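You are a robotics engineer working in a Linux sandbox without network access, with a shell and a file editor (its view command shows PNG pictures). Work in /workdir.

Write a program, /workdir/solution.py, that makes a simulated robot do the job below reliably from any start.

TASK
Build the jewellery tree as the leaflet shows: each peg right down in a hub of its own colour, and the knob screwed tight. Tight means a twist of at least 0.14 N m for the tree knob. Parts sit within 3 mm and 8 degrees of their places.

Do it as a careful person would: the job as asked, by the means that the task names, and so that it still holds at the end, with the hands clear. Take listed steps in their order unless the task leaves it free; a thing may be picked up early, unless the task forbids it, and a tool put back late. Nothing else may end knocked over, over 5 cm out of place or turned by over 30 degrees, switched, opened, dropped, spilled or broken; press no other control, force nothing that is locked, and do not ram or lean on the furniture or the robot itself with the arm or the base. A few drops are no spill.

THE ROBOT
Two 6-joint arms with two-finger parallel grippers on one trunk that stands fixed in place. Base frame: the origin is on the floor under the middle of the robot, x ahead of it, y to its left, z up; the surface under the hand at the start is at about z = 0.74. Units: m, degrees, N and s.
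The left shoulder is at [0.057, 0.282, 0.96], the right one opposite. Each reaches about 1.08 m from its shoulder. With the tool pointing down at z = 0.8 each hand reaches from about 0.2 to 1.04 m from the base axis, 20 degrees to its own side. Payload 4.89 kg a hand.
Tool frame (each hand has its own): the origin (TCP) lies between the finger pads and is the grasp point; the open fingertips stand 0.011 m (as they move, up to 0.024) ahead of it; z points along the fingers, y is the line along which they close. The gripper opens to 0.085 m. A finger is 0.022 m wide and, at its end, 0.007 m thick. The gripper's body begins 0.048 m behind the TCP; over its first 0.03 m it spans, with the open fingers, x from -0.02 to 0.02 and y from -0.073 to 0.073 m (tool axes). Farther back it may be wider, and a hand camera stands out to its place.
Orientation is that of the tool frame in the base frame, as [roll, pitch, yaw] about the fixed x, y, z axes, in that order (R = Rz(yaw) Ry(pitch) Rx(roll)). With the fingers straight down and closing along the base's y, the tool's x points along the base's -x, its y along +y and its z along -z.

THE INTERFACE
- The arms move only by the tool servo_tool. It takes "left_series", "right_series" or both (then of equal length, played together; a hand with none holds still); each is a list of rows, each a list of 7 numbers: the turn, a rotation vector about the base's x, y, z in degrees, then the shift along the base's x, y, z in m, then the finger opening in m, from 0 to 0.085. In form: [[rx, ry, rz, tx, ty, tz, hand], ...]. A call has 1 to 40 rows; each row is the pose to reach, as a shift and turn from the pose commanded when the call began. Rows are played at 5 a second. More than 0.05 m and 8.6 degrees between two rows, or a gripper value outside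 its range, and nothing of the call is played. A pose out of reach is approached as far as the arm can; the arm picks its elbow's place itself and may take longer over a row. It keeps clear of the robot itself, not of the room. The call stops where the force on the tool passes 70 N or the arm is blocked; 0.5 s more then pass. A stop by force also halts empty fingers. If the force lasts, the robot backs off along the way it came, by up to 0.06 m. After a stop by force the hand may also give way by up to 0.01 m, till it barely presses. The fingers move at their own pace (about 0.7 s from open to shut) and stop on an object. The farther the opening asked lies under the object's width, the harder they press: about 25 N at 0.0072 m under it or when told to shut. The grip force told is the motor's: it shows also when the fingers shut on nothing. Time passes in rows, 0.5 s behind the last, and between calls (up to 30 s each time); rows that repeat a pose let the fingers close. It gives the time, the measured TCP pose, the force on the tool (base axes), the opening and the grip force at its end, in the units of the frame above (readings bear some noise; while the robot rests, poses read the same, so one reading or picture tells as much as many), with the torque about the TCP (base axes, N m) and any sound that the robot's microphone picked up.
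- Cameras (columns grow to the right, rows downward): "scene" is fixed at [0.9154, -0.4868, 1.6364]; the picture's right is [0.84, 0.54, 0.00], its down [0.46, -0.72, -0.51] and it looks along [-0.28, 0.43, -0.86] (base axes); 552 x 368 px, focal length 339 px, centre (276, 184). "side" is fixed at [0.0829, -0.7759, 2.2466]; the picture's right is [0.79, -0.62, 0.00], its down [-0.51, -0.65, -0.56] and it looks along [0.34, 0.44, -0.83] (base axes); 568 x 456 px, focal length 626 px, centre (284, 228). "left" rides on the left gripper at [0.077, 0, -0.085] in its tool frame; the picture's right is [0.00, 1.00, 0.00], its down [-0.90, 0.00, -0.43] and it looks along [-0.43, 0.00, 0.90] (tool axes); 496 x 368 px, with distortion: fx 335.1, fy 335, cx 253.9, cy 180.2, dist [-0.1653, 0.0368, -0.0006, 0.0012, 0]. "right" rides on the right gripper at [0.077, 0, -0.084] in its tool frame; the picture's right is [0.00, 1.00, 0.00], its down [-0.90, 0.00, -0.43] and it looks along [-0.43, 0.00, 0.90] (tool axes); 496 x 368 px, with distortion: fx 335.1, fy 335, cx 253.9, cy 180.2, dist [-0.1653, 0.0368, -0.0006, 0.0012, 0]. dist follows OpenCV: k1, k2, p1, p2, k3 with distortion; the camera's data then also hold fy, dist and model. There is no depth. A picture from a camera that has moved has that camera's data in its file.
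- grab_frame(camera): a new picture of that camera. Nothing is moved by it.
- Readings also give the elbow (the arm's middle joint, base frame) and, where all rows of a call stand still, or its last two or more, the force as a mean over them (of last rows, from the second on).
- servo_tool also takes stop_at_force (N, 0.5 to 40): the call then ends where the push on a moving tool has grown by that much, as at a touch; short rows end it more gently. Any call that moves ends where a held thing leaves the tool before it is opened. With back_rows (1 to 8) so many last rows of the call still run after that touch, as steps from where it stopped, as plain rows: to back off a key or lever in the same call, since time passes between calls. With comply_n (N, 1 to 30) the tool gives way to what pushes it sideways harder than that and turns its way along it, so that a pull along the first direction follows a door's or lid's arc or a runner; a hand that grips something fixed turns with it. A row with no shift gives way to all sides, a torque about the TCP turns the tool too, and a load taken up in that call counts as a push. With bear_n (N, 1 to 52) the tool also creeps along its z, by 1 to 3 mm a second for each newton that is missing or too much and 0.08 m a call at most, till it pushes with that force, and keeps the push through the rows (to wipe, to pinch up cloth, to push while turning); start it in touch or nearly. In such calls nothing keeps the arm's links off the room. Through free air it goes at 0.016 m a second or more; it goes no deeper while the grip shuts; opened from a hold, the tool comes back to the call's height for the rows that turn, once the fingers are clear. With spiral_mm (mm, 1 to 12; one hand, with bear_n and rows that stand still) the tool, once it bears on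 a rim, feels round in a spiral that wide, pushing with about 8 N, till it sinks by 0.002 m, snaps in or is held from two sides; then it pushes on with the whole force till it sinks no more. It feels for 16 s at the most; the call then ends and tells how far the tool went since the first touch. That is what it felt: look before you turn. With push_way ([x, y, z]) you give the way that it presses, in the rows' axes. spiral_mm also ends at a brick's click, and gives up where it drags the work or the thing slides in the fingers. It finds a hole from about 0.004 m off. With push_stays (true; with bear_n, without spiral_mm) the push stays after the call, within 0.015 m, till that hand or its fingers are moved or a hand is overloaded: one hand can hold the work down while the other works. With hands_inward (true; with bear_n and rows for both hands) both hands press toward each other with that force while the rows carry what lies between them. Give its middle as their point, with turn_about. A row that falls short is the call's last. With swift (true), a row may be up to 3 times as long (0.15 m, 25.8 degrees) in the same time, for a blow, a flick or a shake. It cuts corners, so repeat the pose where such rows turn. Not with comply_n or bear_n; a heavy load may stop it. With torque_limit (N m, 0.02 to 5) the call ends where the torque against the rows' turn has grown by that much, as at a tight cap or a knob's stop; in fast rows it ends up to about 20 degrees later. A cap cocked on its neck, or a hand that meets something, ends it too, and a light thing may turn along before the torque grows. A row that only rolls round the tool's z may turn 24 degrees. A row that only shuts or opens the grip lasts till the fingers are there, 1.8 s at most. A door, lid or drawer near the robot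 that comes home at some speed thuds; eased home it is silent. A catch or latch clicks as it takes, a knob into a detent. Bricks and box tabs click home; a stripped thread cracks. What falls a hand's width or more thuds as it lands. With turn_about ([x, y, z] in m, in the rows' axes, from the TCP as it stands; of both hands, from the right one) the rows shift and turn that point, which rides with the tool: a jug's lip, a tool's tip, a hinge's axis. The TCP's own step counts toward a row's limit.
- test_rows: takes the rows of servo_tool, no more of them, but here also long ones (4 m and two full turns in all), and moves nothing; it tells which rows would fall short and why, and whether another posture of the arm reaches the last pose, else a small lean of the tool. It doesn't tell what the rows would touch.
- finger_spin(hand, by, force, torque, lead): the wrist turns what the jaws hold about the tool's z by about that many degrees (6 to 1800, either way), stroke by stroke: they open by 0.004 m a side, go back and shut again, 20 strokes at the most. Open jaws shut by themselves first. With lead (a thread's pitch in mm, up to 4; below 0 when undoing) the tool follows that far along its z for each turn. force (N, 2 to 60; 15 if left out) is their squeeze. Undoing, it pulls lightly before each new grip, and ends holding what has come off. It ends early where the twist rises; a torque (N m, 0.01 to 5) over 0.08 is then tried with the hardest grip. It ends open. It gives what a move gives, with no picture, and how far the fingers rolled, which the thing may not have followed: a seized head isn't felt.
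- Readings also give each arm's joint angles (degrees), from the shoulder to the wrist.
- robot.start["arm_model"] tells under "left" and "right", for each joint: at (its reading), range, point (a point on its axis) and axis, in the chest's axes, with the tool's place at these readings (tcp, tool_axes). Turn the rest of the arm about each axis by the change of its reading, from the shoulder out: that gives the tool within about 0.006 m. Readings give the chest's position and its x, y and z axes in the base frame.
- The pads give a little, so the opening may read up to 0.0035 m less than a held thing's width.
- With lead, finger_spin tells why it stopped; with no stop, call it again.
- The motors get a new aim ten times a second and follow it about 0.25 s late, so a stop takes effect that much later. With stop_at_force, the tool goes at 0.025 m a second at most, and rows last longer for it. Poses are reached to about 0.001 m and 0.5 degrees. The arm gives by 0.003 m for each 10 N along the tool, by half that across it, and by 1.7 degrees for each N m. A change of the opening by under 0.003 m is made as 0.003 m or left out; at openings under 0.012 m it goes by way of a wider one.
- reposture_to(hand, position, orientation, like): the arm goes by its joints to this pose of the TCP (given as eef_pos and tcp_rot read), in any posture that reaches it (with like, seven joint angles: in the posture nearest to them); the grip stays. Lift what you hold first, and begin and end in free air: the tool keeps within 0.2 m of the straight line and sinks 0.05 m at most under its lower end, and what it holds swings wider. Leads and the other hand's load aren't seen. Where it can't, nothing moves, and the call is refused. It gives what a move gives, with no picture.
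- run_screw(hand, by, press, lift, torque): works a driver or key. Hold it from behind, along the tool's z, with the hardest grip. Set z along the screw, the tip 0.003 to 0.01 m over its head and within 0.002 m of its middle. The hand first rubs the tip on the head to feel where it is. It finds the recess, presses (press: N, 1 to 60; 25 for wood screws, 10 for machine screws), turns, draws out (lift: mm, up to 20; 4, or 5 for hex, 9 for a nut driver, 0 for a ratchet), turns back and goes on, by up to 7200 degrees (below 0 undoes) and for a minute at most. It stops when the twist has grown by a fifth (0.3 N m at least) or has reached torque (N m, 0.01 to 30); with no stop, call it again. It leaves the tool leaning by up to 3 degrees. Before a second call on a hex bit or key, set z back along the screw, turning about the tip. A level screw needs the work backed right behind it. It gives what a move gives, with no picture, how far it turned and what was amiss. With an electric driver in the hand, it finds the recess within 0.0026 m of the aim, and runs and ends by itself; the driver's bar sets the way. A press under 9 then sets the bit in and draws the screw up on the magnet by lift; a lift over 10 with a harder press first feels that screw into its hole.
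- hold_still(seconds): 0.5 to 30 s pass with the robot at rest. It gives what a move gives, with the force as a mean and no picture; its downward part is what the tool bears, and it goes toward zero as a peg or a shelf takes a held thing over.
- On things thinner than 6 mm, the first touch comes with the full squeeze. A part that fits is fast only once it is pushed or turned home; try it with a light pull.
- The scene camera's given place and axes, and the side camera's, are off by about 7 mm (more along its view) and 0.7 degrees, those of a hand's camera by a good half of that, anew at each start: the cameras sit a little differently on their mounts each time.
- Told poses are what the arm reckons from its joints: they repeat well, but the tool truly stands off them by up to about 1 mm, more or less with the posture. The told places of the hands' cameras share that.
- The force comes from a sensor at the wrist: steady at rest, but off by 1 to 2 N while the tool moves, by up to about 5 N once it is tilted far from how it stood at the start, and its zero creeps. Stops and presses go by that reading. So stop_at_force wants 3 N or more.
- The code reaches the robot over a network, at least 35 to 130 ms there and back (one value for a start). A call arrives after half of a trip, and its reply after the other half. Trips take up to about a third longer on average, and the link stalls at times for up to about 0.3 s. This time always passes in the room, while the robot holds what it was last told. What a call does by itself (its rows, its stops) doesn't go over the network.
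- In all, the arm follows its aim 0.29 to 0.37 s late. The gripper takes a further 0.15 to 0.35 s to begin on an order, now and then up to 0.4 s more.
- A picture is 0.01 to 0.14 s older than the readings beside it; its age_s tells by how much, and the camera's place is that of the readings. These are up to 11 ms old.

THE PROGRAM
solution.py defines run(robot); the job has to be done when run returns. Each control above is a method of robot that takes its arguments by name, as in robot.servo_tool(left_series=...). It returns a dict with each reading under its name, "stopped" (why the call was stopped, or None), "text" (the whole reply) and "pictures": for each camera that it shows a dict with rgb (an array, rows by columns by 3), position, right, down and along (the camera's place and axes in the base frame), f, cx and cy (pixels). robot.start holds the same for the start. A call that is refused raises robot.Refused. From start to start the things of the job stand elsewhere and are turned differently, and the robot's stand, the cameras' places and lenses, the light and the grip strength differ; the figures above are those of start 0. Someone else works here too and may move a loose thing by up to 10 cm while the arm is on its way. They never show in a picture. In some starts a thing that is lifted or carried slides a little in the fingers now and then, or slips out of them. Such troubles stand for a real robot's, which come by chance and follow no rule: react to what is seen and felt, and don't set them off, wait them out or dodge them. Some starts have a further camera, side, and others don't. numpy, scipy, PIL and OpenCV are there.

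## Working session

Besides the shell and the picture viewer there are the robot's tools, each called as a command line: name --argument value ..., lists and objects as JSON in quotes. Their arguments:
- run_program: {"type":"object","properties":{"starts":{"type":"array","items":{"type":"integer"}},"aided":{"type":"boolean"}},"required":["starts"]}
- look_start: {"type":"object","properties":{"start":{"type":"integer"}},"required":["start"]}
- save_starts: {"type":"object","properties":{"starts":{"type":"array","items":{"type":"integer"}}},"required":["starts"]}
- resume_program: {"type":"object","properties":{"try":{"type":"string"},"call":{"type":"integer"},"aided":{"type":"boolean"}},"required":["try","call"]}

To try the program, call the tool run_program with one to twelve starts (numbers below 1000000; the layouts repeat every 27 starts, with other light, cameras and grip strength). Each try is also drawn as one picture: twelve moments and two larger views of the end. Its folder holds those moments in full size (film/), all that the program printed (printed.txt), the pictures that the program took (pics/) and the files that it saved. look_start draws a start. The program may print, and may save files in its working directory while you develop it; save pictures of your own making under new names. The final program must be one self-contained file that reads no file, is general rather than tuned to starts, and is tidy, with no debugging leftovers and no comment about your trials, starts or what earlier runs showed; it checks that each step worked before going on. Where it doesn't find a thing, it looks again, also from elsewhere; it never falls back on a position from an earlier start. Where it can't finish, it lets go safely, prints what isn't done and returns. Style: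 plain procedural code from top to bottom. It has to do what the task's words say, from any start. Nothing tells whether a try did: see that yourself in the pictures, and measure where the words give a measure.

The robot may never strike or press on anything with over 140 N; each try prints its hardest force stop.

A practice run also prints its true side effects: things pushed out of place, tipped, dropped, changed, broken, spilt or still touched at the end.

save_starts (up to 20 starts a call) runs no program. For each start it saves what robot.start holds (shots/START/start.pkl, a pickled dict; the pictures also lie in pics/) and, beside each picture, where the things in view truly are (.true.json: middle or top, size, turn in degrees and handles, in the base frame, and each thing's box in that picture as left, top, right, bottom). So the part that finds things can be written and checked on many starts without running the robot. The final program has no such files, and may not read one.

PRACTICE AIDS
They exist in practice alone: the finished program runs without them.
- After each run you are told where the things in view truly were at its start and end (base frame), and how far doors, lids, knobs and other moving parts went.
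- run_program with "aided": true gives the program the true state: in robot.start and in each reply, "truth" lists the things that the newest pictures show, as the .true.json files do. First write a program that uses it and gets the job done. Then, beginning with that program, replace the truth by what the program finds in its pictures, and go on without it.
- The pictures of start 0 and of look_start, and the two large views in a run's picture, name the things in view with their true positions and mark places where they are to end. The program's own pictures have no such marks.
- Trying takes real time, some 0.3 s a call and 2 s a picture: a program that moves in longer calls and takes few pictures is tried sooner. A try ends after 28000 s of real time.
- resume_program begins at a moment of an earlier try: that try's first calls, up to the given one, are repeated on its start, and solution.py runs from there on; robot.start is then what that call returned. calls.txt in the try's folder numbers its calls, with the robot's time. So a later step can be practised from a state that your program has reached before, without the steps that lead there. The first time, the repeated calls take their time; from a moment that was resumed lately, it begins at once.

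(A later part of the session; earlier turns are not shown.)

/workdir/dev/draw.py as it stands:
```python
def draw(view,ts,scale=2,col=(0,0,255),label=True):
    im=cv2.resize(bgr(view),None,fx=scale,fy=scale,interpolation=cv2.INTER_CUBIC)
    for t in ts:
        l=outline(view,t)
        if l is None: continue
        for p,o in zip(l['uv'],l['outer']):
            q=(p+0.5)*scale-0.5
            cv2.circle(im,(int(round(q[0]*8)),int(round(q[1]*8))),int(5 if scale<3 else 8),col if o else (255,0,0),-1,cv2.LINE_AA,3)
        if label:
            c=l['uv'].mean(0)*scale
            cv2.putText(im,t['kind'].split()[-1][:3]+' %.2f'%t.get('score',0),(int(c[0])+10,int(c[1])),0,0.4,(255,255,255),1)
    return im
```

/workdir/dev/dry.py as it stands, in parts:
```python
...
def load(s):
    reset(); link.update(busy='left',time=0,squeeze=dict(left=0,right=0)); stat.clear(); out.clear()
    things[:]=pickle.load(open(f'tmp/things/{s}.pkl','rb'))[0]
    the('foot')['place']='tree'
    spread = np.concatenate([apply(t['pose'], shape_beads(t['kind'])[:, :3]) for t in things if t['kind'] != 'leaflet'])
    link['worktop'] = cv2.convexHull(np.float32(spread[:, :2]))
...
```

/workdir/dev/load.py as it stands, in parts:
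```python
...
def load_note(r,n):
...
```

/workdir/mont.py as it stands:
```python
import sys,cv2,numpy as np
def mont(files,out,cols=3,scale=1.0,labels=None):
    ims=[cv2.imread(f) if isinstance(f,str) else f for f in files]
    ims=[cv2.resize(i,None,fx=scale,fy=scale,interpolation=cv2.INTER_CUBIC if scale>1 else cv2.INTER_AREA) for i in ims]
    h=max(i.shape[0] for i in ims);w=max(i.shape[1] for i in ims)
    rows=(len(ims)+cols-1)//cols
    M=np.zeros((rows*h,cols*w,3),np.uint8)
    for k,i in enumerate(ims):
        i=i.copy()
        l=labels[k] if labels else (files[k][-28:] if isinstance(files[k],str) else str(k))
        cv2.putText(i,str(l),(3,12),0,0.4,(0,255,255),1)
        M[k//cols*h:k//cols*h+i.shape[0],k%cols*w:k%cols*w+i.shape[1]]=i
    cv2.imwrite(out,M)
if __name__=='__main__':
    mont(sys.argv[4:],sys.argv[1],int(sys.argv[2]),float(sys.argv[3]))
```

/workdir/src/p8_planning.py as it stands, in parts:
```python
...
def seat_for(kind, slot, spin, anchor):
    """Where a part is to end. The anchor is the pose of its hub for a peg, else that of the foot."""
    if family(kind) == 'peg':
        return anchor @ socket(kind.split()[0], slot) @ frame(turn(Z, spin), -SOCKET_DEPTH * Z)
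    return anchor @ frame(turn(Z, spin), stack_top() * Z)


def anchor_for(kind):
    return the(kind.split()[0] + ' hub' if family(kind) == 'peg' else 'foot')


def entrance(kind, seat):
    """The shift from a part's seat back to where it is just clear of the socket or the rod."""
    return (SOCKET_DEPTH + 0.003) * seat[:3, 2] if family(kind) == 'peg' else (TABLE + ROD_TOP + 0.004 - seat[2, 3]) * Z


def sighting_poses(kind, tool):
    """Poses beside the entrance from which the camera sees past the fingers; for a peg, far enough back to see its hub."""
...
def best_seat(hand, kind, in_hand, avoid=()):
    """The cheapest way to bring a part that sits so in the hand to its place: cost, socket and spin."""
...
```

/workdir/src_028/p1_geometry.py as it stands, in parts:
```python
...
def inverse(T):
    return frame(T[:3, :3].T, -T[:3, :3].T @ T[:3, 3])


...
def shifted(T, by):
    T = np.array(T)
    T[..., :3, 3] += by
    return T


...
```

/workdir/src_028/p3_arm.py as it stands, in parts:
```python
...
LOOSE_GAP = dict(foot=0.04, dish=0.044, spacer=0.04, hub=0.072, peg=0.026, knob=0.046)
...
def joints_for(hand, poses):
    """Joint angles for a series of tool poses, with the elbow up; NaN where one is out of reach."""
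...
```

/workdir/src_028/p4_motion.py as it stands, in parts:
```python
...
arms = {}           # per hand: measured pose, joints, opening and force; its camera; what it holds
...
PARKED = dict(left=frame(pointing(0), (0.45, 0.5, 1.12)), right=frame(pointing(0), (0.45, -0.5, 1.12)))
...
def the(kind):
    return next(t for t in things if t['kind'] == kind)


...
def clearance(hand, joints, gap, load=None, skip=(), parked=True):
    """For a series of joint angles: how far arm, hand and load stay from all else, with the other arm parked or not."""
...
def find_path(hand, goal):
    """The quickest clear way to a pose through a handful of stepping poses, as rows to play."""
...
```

```bash
cd /workdir && cat src/p8_planning.py src/p9b_main.py
```

```text
# ---------------------------------------------------------------- choosing grips and places

HOVER = 0.075
FOOT_LIFTS = (0.014, 0.055)
LOWEST_SIGHT = 40.0         # from the tool's z, of what the camera sees well past the hand

# A grip: the fingers' tilt from the part's axis, whether the camera is toward the part's upper end, how far the
# fingertips reach past the axis and their height along it (on a peg, from its middle), and a cost.
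# A cost of None marks a grip that is only good for shifting the part to a handier place.
GRIPS = dict(
    foot=[(48, False, 0.008, 0.195, 0), (36, False, 0.008, 0.215, 0.3), (62, False, 0.008, 0.195, 0.3)],
    dish=[(45, False, 0.008, 0.017, 0), (36, False, 0.008, 0.0155, 0.3), (20, False, 0.004, 0.013, None), (0, False, 0, 0.01, None),
          (30, True, 0.006, 0.015, None)],
    spacer=[(45, False, 0.008, 0.018, 0), (36, False, 0.008, 0.018, 0.3), (52, False, 0.007, 0.023, 0.4), (45, False, 0, 0.015, 0.8),
            (0, False, 0, 0.014, None), (20, False, 0.004, 0.016, None), (35, True, 0.007, 0.018, None), (90, False, 0.007, 0.02, None)],
    hub=[(45, False, 0.008, 0.022, 0), (36, False, 0.008, 0.02, 0.3), (52, False, 0.007, 0.023, 0.4),
         (0, False, 0, 0.014, None), (20, False, 0.004, 0.017, None), (35, True, 0.007, 0.02, None), (90, False, 0.01, 0.017, None),
         (135, False, 0.008, 0.017, None), (135, True, 0.008, 0.017, None), (180, False, 0, 0.024, None)],
    knob=[(0, False, 0, 0.004, 0), (25, False, 0.004, 0.008, None), (45, False, 0.003, 0.011, None), (40, True, 0.003, 0.011, None)],
    peg=[(48, True, 0.0006, -0.007, 0), (41, True, -0.0005, -0.005, 0.25), (57, True, 0.002, -0.0055, 0.2),
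         (66, True, 0.002, -0.003, 0.5), (76, True, 0.0025, -0.002, 0.8), (90, True, 0.004, 0, 1.2),
         *[(tilt, flip, reach, along, None) for flip in (True, False)
           for tilt, reach, along in ((90, 0.007, 0), (90, 0.004, 0), (70, 0.004, -0.005), (115, 0.003, 0.006), (120, -0.0013, 0.006))]])


def grip_pose(kind, grip, spin=None):
    """The tool's pose in the part's frame, with the fingers coming from the bearing spin."""
    tilt, flip, reach, height, _ = grip
    spin = spins(kind)[0] if spin is None else spin
    R = pointing(spin, tilt) @ turn(Z, 180 * flip)
    height += bounds(kind)[0][2] * (family(kind) == 'peg')
    return frame(R, reach * heading(spin) + height * Z - fingertip(WIDTH[family(kind)]) * R[:, 2])


def spins(kind, pose=np.eye(4)):
    """The bearings about a part's axis from which it may be taken."""
    if family(kind) in ('hub', 'foot'):
        return np.arange(0, 360, 90) + SOCKET_BEARING.get(kind.split()[0], 45) - 45
    if abs(pose[2, 2]) > 0.7:
        return np.arange(0, 360, 15)
    rolls = [0, -5, 5, -10, 10, -17, 17, -30, 30] + ([-45, 45, -55, 55] if pose[2, 2] > 0.5 else [])
    return bearing(-pose[2, :3]) + np.array(rolls)


def backed(tool, by):
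    """A pose drawn back from a grip, partly along the fingers and partly upward."""
    return shifted(tool, by * unit(Z - tool[..., :3, 2]))


def strain(hand, ways, gap, load=None, skip=()):
    """A cost for each series of poses: high near other things and near the joints' limits, infinite beyond."""
    joints = joints_for(hand, ways).reshape(len(ways), -1, 6)
    joints[~(np.ptp(joints, axis=1) < 120).all(1)] = np.nan
    room = clearance(hand, joints, gap, load, skip).reshape(len(ways), -1)
    margin = np.minimum(joints - JOINT_LOW, JOINT_HIGH - joints).min(1)
    cost = (0.004 / (room.clip(0) + 0.001)).mean(1) + ((1 - margin / 25).clip(0) ** 2).sum(1)
    return np.where(room.min(1) > 0.0008, cost, np.inf)


def best_take(hand, thing, grip):
    """The cheapest way to use a grip on a thing where it lies: cost, the thing's pose, the tool's pose in it."""
    kind, poses = thing['kind'], [thing['pose']]
    if kind == 'spacer':
        poses.append(thing['pose'] @ frame(turn(Y, 180), HEIGHT[kind] * Z))
    options = [(pose, grip_pose(kind, grip, spin)) for pose in poses for spin in spins(kind, pose)]
    tools = np.array([pose @ own for pose, own in options])
    ways = np.stack([backed(tools, by) for by in (0, 0.012, 0.035, HOVER)] + [shifted(tools, 0.04 * Z)], 1)
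    cost = strain(hand, ways, LOOSE_GAP[family(kind)], skip=[thing] if kind == 'dish' else [])      # the dish is hollow
    cost += 0.6 * np.abs(tools[:, 2, 1]) + 0.1 * np.abs(tools[:, 1, 1] - 1)
    failed = thing.get('failed grips', ())
    alike = sum(norm((tools - tool) * (1, 1, 1, 15), axis=(1, 2)) < 0.35 for tool in failed)
    cost += np.where((alike < 2) & (len(failed) < 8), alike, np.inf)
    closed = np.flatnonzero(np.isfinite(cost))
    cost[closed[clearance(hand, joints_for(hand, tools[closed]), WIDTH[family(kind)], skip=[thing]) < 0.0008]] = np.inf
    return (cost.min(), *options[cost.argmin()])


def stack_top():
    return sum(HEIGHT.get(family(t['kind']), 0) for t in on_tree())


def seat_for(kind, slot, spin, anchor):
    """Where a part is to end. The anchor is the pose of its hub for a peg, else that of the foot."""
    if family(kind) == 'peg':
        return anchor @ socket(kind.split()[0], slot) @ frame(turn(Z, spin), -SOCKET_DEPTH * Z)
    return anchor @ frame(turn(Z, spin), stack_top() * Z)


def anchor_for(kind):
    return the(kind.split()[0] + ' hub' if family(kind) == 'peg' else 'foot')


def entrance(kind, seat):
    """The shift from a part's seat back to where it is just clear of the socket or the rod."""
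    return (SOCKET_DEPTH + 0.003) * seat[:3, 2] if family(kind) == 'peg' else (TABLE + ROD_TOP + 0.004 - seat[2, 3]) * Z


def sighting_poses(kind, tool):
    """Poses beside the entrance from which the camera sees past the fingers; for a peg, far enough back to see its hub."""
    ways = dict(peg=((-0.06, 0.04), (0.06, 0.062)), knob=((-0.06, 0.05), (0.06, 0.05)))
    poses = [shifted(tool, up * Z + aside * tool[:3, 1]) for aside, up in ways.get(family(kind), ((-0.03, 0.025), (0.03, 0.025)))]
    if family(kind) == 'peg':
        beyond = [(CAMERA - apply(inverse(T), middle(anchor_for(kind)))) @ turn(Y, -LOWEST_SIGHT) @ X for T in poses]
        poses = [T @ frame(p=max(over, 0) * np.array([-0.45, 0, -1])) for T, over in zip(poses, beyond)]
    return poses


def best_seat(hand, kind, in_hand, avoid=()):
    """The cheapest way to bring a part that sits so in the hand to its place: cost, socket and spin."""
    anchor = anchor_for(kind)['pose']
    if family(kind) == 'peg':
        taken_slots = [t['slot'] for t in fitted(kind)]
        level = bearing(-inverse(in_hand)[:3, 2] * (-1, -1, 0))
        options = [(slot, roll - level) for slot in range(4) if slot not in taken_slots for roll in (0, -12, 12, -25, 25, -40, 40, -55, 55)]
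    else:
        options = [(0, spin) for spin in range(0, 360, 90 if family(kind) == 'hub' else 15)]
    ways = []
    for slot, spin in options:
        seat = seat_for(kind, slot, spin, anchor)
        tool, way = seat @ inverse(in_hand), entrance(kind, seat)
        ways.append([*(shifted(tool, f * way) for f in (0, 0.2, 0.5, 1)), *sighting_poses(kind, shifted(tool, way)),
                     backed(tool, 0.03), backed(tool, HOVER)])
    ways = np.array(ways)
    cost = strain(hand, ways, LOOSE_GAP[family(kind)]) + 0.5 * np.abs(ways[:, 0, 2, 1])
    cost += [1.5 * sum(slot == s and abs((spin - a + 180) % 360 - 180) < 8 for s, a in avoid) for slot, spin in options]
    return (cost.min(), *options[cost.argmin()])


def useful_grips(kind):
    """The hands and grips with which a part can be brought to its place, the cheapest first."""
    found = [(grip[4] + best_seat(hand, kind, inverse(grip_pose(kind, grip)))[0], hand, grip)
             for hand in HANDS for grip in GRIPS[family(kind)] if grip[4] is not None]
    return sorted([f for f in found if f[0] < np.inf], key=lambda f: f[0])


def best_fetch(candidates, useful):
    """The cheapest take of one of these things with one of the useful grips: hand, thing, its pose, the tool's in it."""
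    best = (np.inf, None)
    for cost, hand, grip in useful:
        for thing in candidates if cost < best[0] else ():
            extra, pose, own = best_take(hand, thing, grip)
            best = min(best, (cost + extra, (hand, thing, pose, own)), key=lambda b: b[0])
    return best[1]


def room_at(spots, skip):
    """The distance from each spot on the table to the nearest thing that is not to be skipped."""
    others = [apply(t['pose'], shape_beads(t['kind'])[::3, :3]) for t in things if not any(t is s for s in skip)]
    return cKDTree(np.concatenate(others)[:, :2]).query(spots)[0]


def table_spots(margin):
    spots = GRID[::10, ::10].reshape(-1, 2)
    return spots[inside_worktop(spots) > margin]


def farther_reach(spots):
    """The distance to each spot from the farther shoulder."""
    return np.hypot(spots[:, 0] - SHOULDER[0], np.abs(spots[:, 1]) - SHOULDER[1])


def resting_places(thing):
    """Poses in which a part could be put down: a peg in a free notch of a rack, anything on a free spot."""
    kind, places = thing['kind'], []
    if family(kind) == 'peg':
        pegs, length = [middle(t) for t in things if family(t['kind']) == 'peg'], PEG_LENGTH[kind.split()[0]]
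        for yaw, rack, y in itertools.product((0, 180), [t for t in things if family(t['kind']) == 'rack'], RACK_NOTCHES):
            notch = rack['pose'] @ frame(turn(Z, yaw), (0, y, RACK_HEIGHT))
            fits = 0.44 * PEG_LENGTH[rack['kind'].split()[0]] + 0.035 < length
            if fits and min(norm(notch[:3, 3] - p) for p in pegs) > 0.025:
                places.append(notch @ frame(turn(Y, 90), -length / 2 * X))
    spots = table_spots(0.01)
    room = room_at(spots, [thing])
    worth = np.minimum(room, 0.1) - 0.1 * norm(spots - middle(thing)[:2], axis=1) - 0.3 * (farther_reach(spots) - 0.78).clip(0)
    worth[room < norm(bounds(kind)[1]) + 0.01] = -np.inf
    ways = [T for T, _ in rests(kind) if T[2, 2] > -0.5][family(kind) == 'peg':]
    for _ in range(14):
        if worth.max() == -np.inf:
            break
        spot = spots[worth.argmax()]
        worth[norm(spots - spot, axis=1) < 0.07] = -np.inf
        for T in ways:
            yaws = (0, 45) if T[2, 2] > 0.9 else (0, -45, 45, -90, 90, 180)
            centred = shifted(T, -apply(T, bounds(kind)[0]) * (1, 1, 0))
            places += [frame(turn(Z, yaw), (*spot, 0)) @ centred for yaw in yaws]
    return sorted(places, key=lambda T: T[2, 2] < 0.9)


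def best_shift(thing, handy):
    """How to take a thing and where to put it so that it lies handy: the take, and the new pose."""
    takes = [(*best_take(hand, thing, grip), hand, grip) for hand in HANDS for grip in GRIPS[family(thing['kind'])]]
    takes = sorted([t for t in takes if t[0] < np.inf], key=lambda t: t[0])
    here = thing['pose']
    try:
        for thing['pose'] in resting_places(thing) if takes else ():
            if handy(thing):
                for _, pose, own, hand, grip in takes:
                    cost, there, own_there = best_take(hand, thing, grip)
                    if cost < np.inf:
                        return (hand, thing, pose, own), there @ own_there @ inverse(own)
    finally:
        thing['pose'] = here
    return None


def building_sites(reach):
    """Poses for the foot within this reach of both shoulders and with room around it; none where it stands well."""
    foot = the('foot')
    spots = np.r_[[foot['pose'][:2, 3]], table_spots(0.05)]
    room = room_at(spots, on_tree())
    worth = np.minimum(room, 0.12) - (farther_reach(spots) - reach).clip(0) - 0.03 * norm(spots - spots[0], axis=1)
    worth[0] += 0.035
    worth[1:][room[1:] < FOOT_RADIUS + 0.012] = -np.inf
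    return [frame(foot['pose'][:3, :3], (*spots[k], TABLE)) for k in np.argsort(-worth)[:8] if worth[k] > worth[0]]


def best_foot_move(reach):
    """The hand, its pose in the foot's frame, the site and the lift for moving the foot; None where it can stay."""
    here = the('foot')['pose']
    for site in building_sites(reach):
        options = []
        for hand, grip, spin, swing, lift in itertools.product(HANDS, GRIPS['foot'], spins('foot'), (0, -20, 20), FOOT_LIFTS):
            own, there = grip_pose('foot', grip, spin), site @ frame(turn(Z, swing))
            ends = np.array([[backed(T @ own, by) for T in (here, there) for by in (0, HOVER)]])
            carry = shifted(np.r_[[here @ own], between(here @ own, there @ own, 11)], lift * Z)
            cost = strain(hand, ends, LOOSE_GAP['foot'], skip=on_tree())[0]
            if cost < np.inf:
                cost += strain(hand, carry[None], WIDTH['foot'], {'kind': 'foot', 'in hand': inverse(own)}, on_tree())[0]
            options.append((cost + grip[4] + 0.01 * abs(swing) + 8 * lift, hand, own, there, lift))
        cost, *move = min(options, key=lambda option: option[0])
        if cost < np.inf:
            return move
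    return None


def stays_handy(thing):
    """Whether a hand could still take a loose part when all pegs are in."""
    height = HEIGHT['foot'] + HEIGHT['dish'] - HEIGHT['hub']
    for colour in TIERS:
        height += HEIGHT['hub'] + HEIGHT['spacer']
        centre, half = bounds(colour + ' peg')
        for slot in range(4):
            pose = seat_for(colour + ' peg', slot, 0, shifted(the('foot')['pose'], height * Z))
            furniture.append(block(apply(pose, centre), half + 0.005, pose[:3, :3]))
    free = best_fetch([thing], [(0, hand, grip) for hand in HANDS for grip in GRIPS[family(thing['kind'])] if grip[4] is not None])
    furniture.clear()
    return bool(free)


# ---------------------------------------------------------------- the job

LONG_REACH, EASY_REACH = 0.97, 0.78         # enough for threading, and for working all round the tree


def site_foot(reach):
    """Moves the foot within this reach of both shoulders, unless it stands well."""
    for _ in range(3):
        move = best_foot_move(reach)
        if not move:
            return
        move_foot(*move)
        look_at_tree()


def clear_site():
    """Shifts the parts that the pegs would put out of reach."""
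    rod = the('foot')['pose'][:2, 3]
    for thing in [t for t in things if t['place'] == 'table' and family(t['kind']) in ('spacer', 'hub', 'knob')]:
        if any(thing is t for t in things) and norm(middle(thing)[:2] - rod) < 0.2 and not stays_handy(thing):
            move = best_shift(thing, stays_handy)
            if move:
                shift(*move)


def add(kind, count):
    """Puts parts of a kind on the tree until it has so many."""
    while len(fitted(kind)) < count:
        note('step', kind, link['time'], save=True)
        mount(fetch(kind))


def check_tier(colour):
    """Sees that the hub has its four pegs, each right down."""
    add(colour + ' peg', 4)
    for _ in range(3):
        look_at_tree()
        pegs = fitted(colour + ' peg')
        if len(pegs) < 4:
            raise Trouble(f'the {colour} hub has only {len(pegs)} pegs')
        if all(peg['proud'] < PROUD for peg in pegs):
            return
        for peg in pegs:
            if peg['proud'] >= PROUD:
                print(f'A {colour} peg stands {1000 * peg["proud"]:.0f} mm proud; pushing it home.')
                push_home(peg)
    raise Trouble(f'a {colour} peg is not right down')


def check_knob():
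    """Sees that the knob is tight and sits down on the topmost hub, and turns it on where it doesn't."""
    add('knob', 1)
    knob = the('knob')
    hand = knob['taken by']
    for _ in range(3):
        arms[hand]['opening'] = LOOSE_GAP['knob']
        gap = measure_knob(hand)
        if gap < PROUD and knob['tight']:
            return
        print('The knob is not tight down; turning it on.')
        tool = knob['pose'] @ inverse(knob['in hand'])
        travel(hand, backed(tool, HOVER))
        glide(hand, tool, 0.005, rest=1, stop_at_force=5)
        knob['tight'] = tighten(hand, 360 * gap / THREAD_PITCH)
        glide(hand, backed(arms[hand]['pose'], HOVER))
    raise Trouble('the knob is not tight down')


def empty_hands():
    for hand in HANDS:
        if arms[hand]['held']:
            put_back(hand)


def persist(step, *args):
    """Does a step. After each mishap, empties the hands, finds everything anew and tries again."""
    for attempt in range(8):
        try:
            if attempt:
                empty_hands()
                survey()
            return step(*args)
        except (Trouble, link['robot'].Refused) as trouble:
            print(f'Mishap: {trouble}.')
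    raise Trouble('too many mishaps in one step')


def build():
    first_survey()
    note('things', save=True)
    persist(look_at_tree)
    persist(site_foot, LONG_REACH)
    persist(add, 'dish', 1)
    for tier, colour in enumerate(TIERS):
        persist(add, 'spacer', tier + 1)
        persist(add, colour + ' hub', 1)
        if tier == 0:
            persist(site_foot, EASY_REACH)
        persist(clear_site)
        for count in range(4):
            persist(add, colour + ' peg', count + 1)
        persist(check_tier, colour)
    persist(check_knob)


def park(hand):
    try:
        if arms[hand]['held']:
            put_back(hand)
        arms[hand]['opening'] = OPEN
        travel(hand, PARKED[hand])
    except (Trouble, link['robot'].Refused) as trouble:
        print(f'The {hand} arm is not parked: {trouble}.')


def run(robot):
    link.update(robot=robot, busy='left')
    for hand in HANDS:
        arms[hand] = {'hand': hand, 'held': None, 'opening': OPEN, 'mount error': np.zeros(6)}
    take_readings(robot.start)
    try:
        for hand in HANDS:
            glide(hand, shifted(arms[hand]['pose'], (1.11 - arms[hand]['pose'][2, 3]) * Z), 0.03)
        build()
        print('The tree is built.')
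    except (Trouble, robot.Refused) as trouble:
        left = [kind for k, kind in enumerate(STEPS) if len(fitted(kind)) <= STEPS[:k].count(kind)]
        print(f'Stopped: {trouble}. Not done: {", ".join(left) or "the last check"}.')
    park(link['busy'])
    note('end', link['time'], link['calls'], save=True)
```

```bash
cd /workdir && cat src/p3_arm.py dev/load.py dev/note.py; grep -n "#03[3-8]" runs/033_start114/log.txt | cut -c1-300
```

```text
# ---------------------------------------------------------------- the arms and hands

HANDS = ('left', 'right')
SHOULDER = np.array([0.06, -0.42, 0.96])                # the right arm; the left one is its mirror image
UPPER_ARM, FOREARM, WRIST_OFFSET, WRIST_LINK, TOOL_LENGTH = 0.425, 0.392, 0.134, 0.1, 0.242
JOINT_LOW = np.array([-100, -40, 14, -50, 18, -173.5])
JOINT_HIGH = np.array([100, 100, 150, 255, 162, 173.5])
MIRROR = dict(left=np.array([1.0, -1.0, 1.0, 1.0]), right=np.ones(4))
OPEN = 0.085
LOOSE_GAP = dict(foot=0.04, dish=0.044, spacer=0.04, hub=0.072, peg=0.026, knob=0.046)
PAD_HALF_WIDTH = 0.011


def fingertip(gap):
    """How far the fingertips stand ahead of the TCP at this opening."""
    return 0.024 - 0.013 * (gap / OPEN) ** 2.2


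@functools.cache
def hand_shape(gap):
    """The solids of a hand in its tool frame."""
    g, tip = gap / 2, fingertip(gap)
    solids = [block((0, 0, -0.075), (0.015, 0.022, 0.027)), block((0, 0, -0.085), (0.015, 0.042, 0.015)),
              cone((0, 0, -0.1), (0, 0, -0.2), 0.0375), block((-0.042, 0, -0.101), (0.012, 0.017, 0.019)),
              block((0.081, 0, -0.099), (0.013, 0.013, 0.013), turn(Y, -25)),
              cone((0.037, 0, -0.122), (0.07, 0, -0.107), 0.005)]
    for side in (-1, 1):
        solids += [block((0, side * (g + 0.0036), tip - 0.01875), (PAD_HALF_WIDTH, 0.0036, 0.01875)),
                   block((0, side * (g + 0.0098), tip - 0.023), (0.0075, 0.0037, 0.017))]
        inner, outer = (g + 0.008, tip - 0.042), (g + 0.0265, tip - 0.05)
        knuckle = (0.056 + 0.16 * g, -0.062 - 0.56 * g)
        for a, b, width in (((0.013, -0.077), inner, 0.018), (inner, outer, 0.0135),
                            (outer, knuckle, 0.012), (knuckle, (0.031, -0.083), 0.009)):
            a, b = np.array([0, side * a[0], a[1]]), np.array([0, side * b[0], b[1]])
            along = unit(b - a)
            solids.append(block((a + b) / 2, (width, 0.0065, norm(b - a) / 2 + 0.005), np.c_[X, np.cross(along, X), along]))
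    return solids


@functools.cache
def hand_beads(gap):
    return beads(hand_shape(gap))


def mirrored(hand, T):
    return T * np.outer(MIRROR[hand], MIRROR[hand])


def dot(a, b):
    return (a * b).sum(-1)


def arm_axes(q1):
    zero = np.zeros_like(q1)
    return np.c_[np.cos(q1), np.sin(q1), zero], np.c_[-np.sin(q1), np.cos(q1), zero]


def in_plane(outward, angle):
    return np.sin(angle)[:, None] * outward + np.cos(angle)[:, None] * Z


def joints_for(hand, poses):
    """Joint angles for a series of tool poses, with the elbow up; NaN where one is out of reach."""
    T = mirrored(hand, np.reshape(poses, (-1, 4, 4)))
    tool_x, tool_z = T[:, :3, 0], T[:, :3, 2]
    wrist = T[:, :3, 3] - TOOL_LENGTH * tool_z - SHOULDER
    with np.errstate(invalid='ignore'):
        q1 = np.arctan2(wrist[:, 1], wrist[:, 0]) - np.arcsin(WRIST_OFFSET / norm(wrist[:, :2], axis=1))
        outward, inward = arm_axes(q1)
        lean = (np.arctan2(dot(tool_z, outward), tool_z[:, 2]) % (2 * np.pi)) - np.pi / 2
        link = in_plane(outward, lean)
        r, z = dot(wrist - WRIST_LINK * link, outward), (wrist - WRIST_LINK * link)[:, 2]
        q3 = np.arccos((r * r + z * z - UPPER_ARM ** 2 - FOREARM ** 2) / (2 * UPPER_ARM * FOREARM))
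        q2 = np.arctan2(r, z) - np.arctan2(FOREARM * np.sin(q3), UPPER_ARM + FOREARM * np.cos(q3))
        q6 = np.arctan2(dot(tool_x, np.cross(link, tool_z)), -dot(tool_x, link))
        q = np.degrees(np.c_[q1, q2, q3, q2 + q3 + np.pi / 2 - lean, np.arccos(dot(tool_z, inward)), q6])
    q[~((q > JOINT_LOW) & (q < JOINT_HIGH)).all(1)] = np.nan
    return q


def arm_pose(hand, joints):
    """For a series of joint angles: the tool poses, the balls that fill the arm, and their radii."""
    q1, q2, q3, q4, q5, q6 = np.radians(np.reshape(joints, (-1, 6))).T
    outward, inward = arm_axes(q1)
    lean = q2 + q3 - q4 + np.pi / 2
    link = in_plane(outward, lean)
    elbow = SHOULDER + UPPER_ARM * in_plane(outward, q2)
    bend = elbow + FOREARM * in_plane(outward, q2 + q3)
    knee = bend + WRIST_OFFSET * inward
    wrist = knee + WRIST_LINK * link
    tool_z = np.sin(q5)[:, None] * in_plane(outward, lean + np.pi / 2) + np.cos(q5)[:, None] * inward
    tool_x = np.sin(q6)[:, None] * np.cross(link, tool_z) - np.cos(q6)[:, None] * link
    T = np.tile(np.eye(4), (len(q1), 1, 1))
    T[:, :3] = np.stack([tool_x, np.cross(tool_z, tool_x), tool_z, wrist + TOOL_LENGTH * tool_z], -1)
    limbs = ((elbow, bend, 12, 0.048), (SHOULDER + 0.138 * inward, elbow + 0.138 * inward, 8, 0.068),
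             (elbow, elbow + 0.138 * inward, 3, 0.068), (bend - 0.015 * inward, knee, 6, 0.05),
             (knee - 0.025 * link, wrist, 5, 0.048), (wrist - 0.025 * tool_z, wrist + 0.05 * tool_z, 4, 0.046))
    centres = np.concatenate([np.linspace(a, b, n, axis=1) for a, b, n, _ in limbs], 1)
    return mirrored(hand, T), centres * MIRROR[hand][:3], np.concatenate([[r] * n for _, _, n, r in limbs])


import glob,pickle,sys,json,time
sys.path.insert(0,'/workdir')
from mont import mont
for f in sorted(glob.glob('/workdir/src/p*.py')): exec(compile(open(f).read(),f,'exec'))
def reset():
    things.clear(); furniture.clear()
    for h in HANDS: arms[h]={'hand':h,'held':None,'opening':OPEN,'gap':OPEN,'mount error':np.zeros(6),'pose':PARKED[h],'joints':joints_for(h,PARKED[h])[0]}
def load_survey(s):
    reset(); out=[]
    for v in pickle.load(open(glob.glob(f'/workdir/runs/02*_start{s}/survey.pkl')[0],'rb')):
        arms[v['hand']]['pose']=v['tool']; out.append(make_view(v['hand'],v['pic'])); arms[v['hand']]['pose']=PARKED[v['hand']]
    return out
def truth(s):
    T={}
    for f in glob.glob(f'/workdir/shots/{s%27}/pics/*.true.json'):
        for t in json.load(open(f))['things']: T[(t['name'],*t['centre'])]=t
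    return list(T.values())
STARTS=sorted(int(d.split('start')[1].split('/')[0]) for d in glob.glob('/workdir/runs/02*/survey.pkl'))
def bgr(v): return np.ascontiguousarray(v['rgb'][:,:,::-1]).astype(np.uint8)
exec(open('/workdir/dev/draw.py').read())
def load_shot(run,name,hand,rname=None):
    d=pickle.load(open(f'/workdir/runs/{run}/{name}.pkl','rb')); pic=d['pictures'][hand]
    import os
    if os.path.exists(f'/workdir/runs/{run}/{name}_r.pkl'):
        r=pickle.load(open(f'/workdir/runs/{run}/{name}_r.pkl','rb'))
        arms[hand]['pose']=frame(Rotation.from_euler('xyz',r[hand+'_tcp_rot'],degrees=True).as_matrix(),r[hand+'_eef_pos']); arms[hand]['gap']=r[hand+'_finger_gap']
    v=make_view(hand,pic); v['truth']=d.get('truth'); arms[hand]['pose']=PARKED[hand]
    return v
def crop(view,ts,size=60,scale=4,**k):
    im=draw(view,ts,scale,label=False); c=project(view,middle(ts[0]) if 'at' not in k else k['at'])*scale
    return cv2.getRectSubPix(im,(2*size*scale,2*size*scale),(float(c[0]),float(c[1])))
np.set_printoptions(precision=3,suppress=True,linewidth=200)
def note(*a,**k): pass
def rundir(r): return glob.glob(f'/workdir/runs/{r}')[0] if '*' in r or '_' in r else glob.glob(f'/workdir/runs/{r}_*')[0]
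def load_note(r,n):
    reset(); d=pickle.load(open(f'{rundir(r)}/n{n:03d}.pkl','rb'))
    things[:]=d['things']; link.update(d['link'])
    for h in HANDS:
        arms[h].update(d['arms'][h]); arms[h]['held']=next((t for t in things if t['place']==h),None)
    views=[]
    for w in d['views']:
        v=make_view(w['hand'],dict(rgb=cv2.imdecode(w['png'],1),right=X,down=Y,along=Z,position=X,f=1,cx=0,cy=0)); v.update(w); views.append(v)
    return views,[things[i] for i in d['show']]


import pickle as _pk
np.set_printoptions(precision=2,suppress=True,linewidth=250)
_N=[0]
def _fmt(a):
    if isinstance(a,(float,np.floating)): return '%.4g'%a
    if isinstance(a,(list,tuple)): return '('+' '.join(_fmt(x) for x in a)+')'
    if isinstance(a,np.ndarray): return '['+' '.join(_fmt(round(float(x),2 if np.abs(a).max()>1.3 else 4)) for x in a.ravel())+']'
    return str(a)
def _bare(t): return {k:v for k,v in t.items() if k!='view'}
def note(*a,view=None,show=(),save=False,same=False):
    tag=''
    if same:
        open('log.txt','a').write('%.1f:%.1f/%.0f '%a[1:]); return
    if view is not None or save:
        _N[0]+=1; tag='#%03d'%_N[0]
        views=[] if view is None else view if isinstance(view,list) else [view]
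        state=dict(things=[_bare(t) for t in things],show=[i for s in show for i,t in enumerate(things) if t is s],link={k:v for k,v in link.items() if k!='robot'},
                   arms={h:{k:(v if k!='held' else None) for k,v in arms[h].items()} for h in HANDS},
                   views=[{k:v for k,v in w.items() if k not in('rgb','planes')} for w in views])
        _pk.dump(state,open('n%03d.pkl'%_N[0],'wb'))
    with open('log.txt','a') as f: f.write(' '.join(_fmt(x) for x in a)+' '+tag+'\n')
_mv=make_view
def make_view(hand,picture):
    v=_mv(hand,picture); v['png']=cv2.imencode('.png',np.asarray(picture['rgb'],np.uint8))[1]; return v
_tr=take_readings
def take_readings(reply):
    _tr(reply); link['calls']=link.get('calls',0)+1; link['time']=reply.get('time_s'); link['squeeze']={h:reply[h+'_grasp_force'] for h in HANDS}
_ti=Trouble.__init__
def _init(self,m): _ti(self,m); note('TROUBLE',m,link.get('time'),save=True)
Trouble.__init__=_init
68:step teal peg 372.8 #033
69:look teal peg [-0.0998 -0.6534 -0.3602] [0.048 -0.0912 -0.1136] 0.9597 #034
70:grip teal peg left False 0.0099 [1.01 -0.27 0.7] 23.1 [-18.95 -5.79 61.71] [0.8736 0.2671 -0.4067] #035
71:TROUBLE no clear way for the left arm 389.8 #036
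73:tree foot [0.4353 -0.3622 0.3791] [0.0066 0.0056 -0.0219] 0.8856 #037
74:tree foot [0.3474 0.3268 -0.2272] [-0.0244 0.0498 0.0013] 0.9763 #038
```

```bash
cd /workdir && cat > /tmp/t1.py <<'E'
exec(open('dev/load.py').read())
load_note('033_start114',36)
hand='left'; part=arms[hand]['held']; kind=part['kind']
print(arms[hand]['joints'], arms[hand]['pose'][:3,3], arms[hand]['gap'])
print('foot',the('foot')['pose'][:3,3])
cost,slot,spin=best_seat(hand,kind,part['in hand']); print(cost,slot,spin)
seat=seat_for(kind,slot,spin,anchor_for(kind)['pose'])
e=shifted(seat@inverse(part['in hand']),entrance(kind,seat))
print('start room',clearance(hand,arms[hand]['joints'],arms[hand]['gap'],part,parked=False))
for P in sighting_poses(kind,e)+[e]:
    j=joints_for(hand,P); print(P[:3,3],j,clearance(hand,j,arms[hand]['gap'],part,parked=False),clearance(hand,j,arms[hand]['gap'],part),clearance(hand,j,LOOSE_GAP['peg']), find_path(hand,P) is not None)
print(arms['right']['pose'][:3,3], find_path(hand,PARKED[hand]) is not None)
E
python /tmp/t1.py; sed -n 1,80p runs/033_start114/printed.txt | head -30
```

```text
[ -10.2   32.8   95.    99.7   97.4 -156.9] [0.585 0.409 0.818] 0.0099
foot [ 0.719 -0.024  0.74 ]
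0.9923279341323767 3 38.00003747202136
start room [0.033]
[ 0.732 -0.048  0.987] [[  37.841   47.293   60.66   120.049  136.868 -162.819]] [-0.002] [-0.002] [0.002] False
[ 0.727 -0.141  0.933] [[  43.015   60.58    42.005  109.144  137.709 -155.289]] [0.042] [0.042] [0.042] True
[ 0.755 -0.086  0.896] [[  38.932   58.824   52.356  122.13   137.086 -161.252]] [0.003] [0.003] [0.027] True
[ 0.45 -0.5   1.12] True
Mishap: no clear way for the left arm.
Mishap: no clear way for the left arm.
Mishap: no clear way for the left arm.
Mishap: no clear way for the left arm.
Mishap: no clear way for the left arm.
Mishap: no clear way for the left arm.
Mishap: no clear way for the left arm.
Mishap: no clear way for the left arm.
Stopped: too many mishaps in one step. Not done: teal peg, spacer, pink hub, pink peg, pink peg, pink peg, pink peg, spacer, yellow hub, yellow peg, yellow peg, yellow peg, yellow peg, knob.
```

```bash
cd /workdir && cat src/p7_looking.py
```

```text
# ---------------------------------------------------------------- looking

CAMERA, CAMERA_DIP = np.array([0.077, 0.0, -0.085]), 25.5       # in the tool frame
OVERVIEWS = ((0.58, -0.38, 0, -15), (0.76, -0.33, 0, -2), (0.74, -0.15, 0, 22), (0.8, -0.04, -70, -10), (0.58, -0.22, 80, -15))
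OVERVIEW_SHIFTS = ((0, 0), (0.05, 0.07), (-0.06, -0.08))
KNOWN_PLACE = np.diag([0.003, 0.003, 0.0005, 0.2, 0.2, 4])
GOOD_FIT, FAIR_FIT = 0.65, 0.5


def viewpoint(target, R, away):
    """The tool pose with these axes whose camera has the target in the middle of its picture."""
    return frame(R, target - R @ (CAMERA + away * turn(Y, -CAMERA_DIP) @ Z))


def overviews(shift):
    """Pictures of the whole table from high above it."""
    views = []
    for hand, (x, y, yaw, pitch) in itertools.product(HANDS, OVERVIEWS):
        R = pointing(yaw, pitch)
        pose = mirrored(hand, frame(R, (*(np.add((x, y), shift) - (R @ CAMERA)[:2]), 1.085)))
        arms[hand]['opening'] = OPEN
        if clearance(hand, joints_for(hand, pose), OPEN)[0] > 0.005:
            travel(hand, pose)
            views.append(take_view(hand))
    return views


def first_survey():
    """Calibrates the cameras and finds the leaflet, the racks and all parts."""
    views = []
    for shift in OVERVIEW_SHIFTS:
        things.clear()
        furniture[:] = [block((0.75, 0, 0.87), (0.35, 0.6, 0.145))]         # whatever may stand on the table
        views += overviews(shift)
        furniture.clear()
        calibrate(views)
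        things.append(leaflet_guess(views))
        for kind in KIT:
            find(views, kind)
            if family(kind) == 'peg':
                place_rack(kind.split()[0])
        if not any(map(missing, KIT)):
            fit(views, [t for t in things if t['kind'] in KIT], ON_TABLE, (3, 2, 2), calibrate=True)
            the('foot')['place'] = 'tree'
            spread = np.concatenate([apply(t['pose'], shape_beads(t['kind'])[:, :3]) for t in things if t['kind'] != 'leaflet'])
            link['worktop'] = cv2.convexHull(np.float32(spread[:, :2]))
            return
    raise Trouble('not found: ' + ', '.join(filter(missing, KIT)))


def survey():
    """Finds the tree, what is on it and the loose parts anew."""
    views = []
    for shift in OVERVIEW_SHIFTS:
        views += overviews(shift)
        if not find_foot(views):
            continue
        look_at_tree()
        for thing in [t for t in things if t['place'] == 'table' and t['kind'] in KIT]:
            fit(views, [thing], KNOWN_PLACE, (4, 2.5, 2))
            if rate(views, thing) < GOOD_FIT:
                forget(thing)
        if next_part() and family(next_part()) not in ('peg', 'knob') and missing(next_part()):
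            find_on_rod(views, next_part())
        for kind in filter(missing, KIT):
            find(views, kind, anywhere=True)
        for colour in TIERS:
            place_rack(colour)
        note('survey', [(t['kind'], t['score'], middle(t), t['pose'][2, 2], 'propped' in t) for t in things if 'view' in t and t['view'] is not None and any(t['view'] is v for v in views)], list(filter(missing, KIT)), view=views)
        if not any(map(missing, KIT)):
            return


def find_on_rod(views, kind):
    """Takes note of a part that has slid down the rod to its place by itself."""
    part = dict(kind=kind, place='tree', pose=seat_for(kind, 0, 0, the('foot')['pose']))
    fit(views, [part], np.diag([0.001, 0.001, 0.001, 0.2, 0.2, 2]), (3, 2, 2))
    note('on rod', kind, agreement(views, part), evidence(views, part))
    if agreement(views, part)[0] > GOOD_FIT:
        things.append(part)


def measure_tree(views, part, spins=(0,), least=GOOD_FIT):
    """Measures the foot or a hub from close by, beginning at each of these turns. Tells whether it shows near where it was."""
    before, trials = part['pose'], []
    slack = np.diag([0.005, 0.005, 0.001, 0.1, 0.1, 0.2] if part['kind'] == 'foot' else [0.005, 0.005, 0.001, 0.5, 0.5, 4])
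    for spin in spins:
        part['pose'] = before @ frame(turn(Z, spin))
        fit(views, [part], slack, (14, 9, 6, 4, 2.5, 2))
        trials.append((*evidence(views, part), part['pose'], middle(part)))
    _, score, seen, centre = max(trials, key=lambda trial: trial[0])
    note(part.update(pose=seen) or 'tree', part['kind'], (seen - before)[:3, 3] * 1000, turn_of(seen[:3, :3] @ before[:3, :3].T), score, view=views, show=[part])
    part['pose'] = before
    if score > least:
        move_tree(part, frame(seen[:3, :3], centre))
        if part['kind'] != 'foot':
            part['pose'] = seen
    return score > least


def find_foot(views):
    """Measures the foot where it was, or else wherever the views show it. Tells whether they do."""
    foot = the('foot')
    before = foot['pose']
    if measure_tree(views, foot):
        return True
    for guess in foot_guess(views):
        move_tree(foot, frame(before[:3, :3], guess['pose'][:3, 3]))
        if measure_tree(views, foot):
            return True
    move_tree(foot, before)
    return False


def view_from_above(height, upright):
    """A picture straight down the rod, if it can be with this bearing along the picture's columns."""
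    top, yaws = apply(the('foot')['pose'], (0, 0, ROD_TOP)), np.arange(-180, 180, 15)
    poses = np.array([viewpoint(top, pointing(upright + yaw, -CAMERA_DIP), height) for yaw in yaws])
    costs = {hand: strain(hand, poses[:, None], OPEN) + 0.3 * (hand != link['busy']) + 2 * np.sin(np.radians(yaws)) ** 2 for hand in HANDS}
    hand = min(HANDS, key=lambda h: costs[h].min())
    arms[hand]['opening'] = OPEN
    travel(hand, poses[costs[hand].argmin()])
    return take_view(hand)


def measure_square(view):
    """The rod's square end tells where its top is and how the tree is turned."""
    foot, trials = the('foot'), []
    for spin in (-30, 0, 30):
        square = dict(kind='square', pose=foot['pose'] @ frame(turn(Z, spin), ROD_SHOULDER * Z))
        for reaches in ((6, 4, 2), (2, 2, 2)):
            fit([view], [square], np.diag([0.002, 0.002, 0.001, 0.1, 0.1, 15]), reaches)
        trials.append((agreement([view], square)[0], square['pose']))
    score, seen = max(trials, key=lambda trial: trial[0])
    spin = twist(seen, foot['pose'], 90)
    note('square', score, seen[:2, 3], spin, bearing(seen[:3, 0]))
    if score > 0.96:
        move_tree(foot, frame(turn(Z, spin) @ foot['pose'][:3, :3], seen[:3, 3]))


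def measure_socket(views, hub, slot):
    """The peg that the views show in a socket, with how far it stands proud; None where there is none."""
    colour = hub['kind'].split()[0]
    mouth, trials = hub['pose'] @ socket(colour, slot), []
    slack = np.zeros((6, 5))
    slack[:3, :3], slack[3:, 3:] = mouth[:3, :3] * (0.0006, 0.0006, 0.002), mouth[:3, :2]
    for proud in np.arange(0, SOCKET_DEPTH, 0.003):
        peg = dict(kind=colour + ' peg', place='tree', slot=slot, pose=mouth @ frame(p=(proud - SOCKET_DEPTH) * Z))
        fit(views, [peg], slack, (6, 4, 2.5, 2))
        trials.append({**peg, 'proud': (inverse(mouth) @ peg['pose'])[2, 3] + SOCKET_DEPTH})
    peg = max(trials, key=lambda t: evidence(views, t)[0])
    note('socket', colour, slot, peg['proud'] * 1000, agreement(views, peg), evidence(views, peg), turn_of((inverse(mouth) @ peg['pose'])[:3, :3]))
    return peg if agreement(views, peg)[0] > FAIR_FIT else None


def register(view, thing):
    """Shifts a view sideways until it shows a thing just where that is known to be."""
    known = thing['pose']
    fit([view], [thing], np.diag([0.002, 0.002, 0.0001, 0.01, 0.01, 0.01]))
    view['told'] = shifted(view['told'], (known - thing['pose'])[:3, 3])
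    note('register', (known - thing['pose'])[:3, 3] * 1000)
    thing['pose'] = known


def top_hub():
    return next((hub for colour in TIERS[::-1] for hub in fitted(colour + ' hub')), None)


def look_at_tree():
    """Measures the rod from above, and sees which sockets of the topmost hub have their pegs."""
    foot, hub = the('foot'), top_hub()
    colour = hub and hub['kind'].split()[0]
    height = 0.17 if colour == 'yellow' else 0.14
    for attempt in range(4):
        upright, before = bearing(foot['pose'][:3, 0]) + SOCKET_BEARING.get(colour, 0), foot['pose']
        view = view_from_above(height + 0.02 * attempt, upright)
        if find_foot([view]):
            measure_square(view)
            if norm((foot['pose'] - before)[:3, 3]) < 0.008:
                break
    else:
        raise Trouble('the foot is not to be seen')
    if hub and not fitted('knob'):
        if not measure_tree([view], hub, spins=(0, -15, 15, -30, 30, 45), least=FAIR_FIT):
            raise Trouble(f'the {hub["kind"]} is not to be seen on the rod')
        views = [view, view_from_above(height, bearing(foot['pose'][:3, 0]) + SOCKET_BEARING[colour] + 90)]
        register(views[1], hub)
        forget(*fitted(colour + ' peg'))
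        things.extend(filter(None, [measure_socket(views, hub, slot) for slot in range(4)]))
        note('tier', view=views, show=fitted(colour + ' peg'))


def measure_knob(hand):
    """Looks at the knob from two sides. Gives the gap between it and the topmost hub."""
    knob, hub, views = the('knob'), top_hub(), []
    for pose in sighting_poses('knob', knob['pose'] @ inverse(knob['in hand'])):
        travel(hand, shifted(pose, 0.016 * Z))
        views.append(take_view(hand))
    if not measure_tree(views, hub, least=FAIR_FIT):
        raise Trouble('the tree is not where it was')
    score = fit_well(views, knob, np.diag([0.001, 0.001, 0.003, 0.5, 0.5, 0.1]))
    note('knob', ((knob['pose'] - hub['pose'])[2, 3] - HEIGHT['hub']) * 1000, score, view=views, show=[knob, hub])
    if score < FAIR_FIT:
        forget(knob)
        raise Trouble('the knob is not to be seen on the rod')
    return (knob['pose'] - hub['pose'])[2, 3] - HEIGHT['hub']


def measure_held(views, hand, trust_tilt):
    """Measures how the part really sits in the fingers, working in the tool's frame. Gives how far it has slid."""
    held = arms[hand]['held']
    views = [{**view, 'told': inverse(view['tool']) @ view['told'], 'tool': np.eye(4)} for view in views]
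    before = held['in hand']
    for tilt in (0.1, 3) if trust_tilt and family(held['kind']) in ('spacer', 'hub') else (3,):     # stubby parts hardly show a tilt
        held['pose'] = before
        score = fit_well(views, held, np.c_[np.diag([0.002, 0.001, 0.002, 0.5, tilt, 0.5]), np.r_[0, 0, 0, 2 * before[:3, 2]]])
        note('held', held['kind'], tilt, (held['pose'] - before)[:3, 3] * 1000, turn_of(held['pose'][:3, :3] @ before[:3, :3].T), score, view=views, show=[held])
        if score > GOOD_FIT:
            held['in hand'] = held['pose']
            break
    carry_along(hand)
    if score <= GOOD_FIT:
        raise Trouble(f'the {held["kind"]} sits askew in the fingers')
    return norm((held['in hand'] - before)[:3, 3]) + 0.08 * norm((held['in hand'] - before)[:3, 2])


def still_there(view, thing):
    """Refits a loose thing, and with a peg the rack under it. Where it has gone, searches the picture for it."""
    before, centre = thing['pose'], middle(thing)
    score = fit_well([view], thing, KNOWN_PLACE)
    note('look', thing['kind'], (thing['pose'] - before)[:3, 3] * 1000, turn_of(thing['pose'][:3, :3] @ before[:3, :3].T), score, view=view, show=[thing])
    if score < GOOD_FIT:
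        forget(thing)
        find([view], thing['kind'])
        return False
    for rack in [t for t in things if family(t['kind']) == 'rack']:
        load = [t for t in things if t['place'] == 'table' and (np.abs(apply(inverse(rack['pose']), middle(t))[:2]) < (0.02, 0.08)).all()]
        if racked(thing) and any(t is thing for t in load):
            for rider in [t for t in load if t is not thing]:
                rider['pose'] = shifted(rider['pose'], (middle(thing) - centre) * (1, 1, 0))
    return norm(middle(thing) - centre) < 0.008
```

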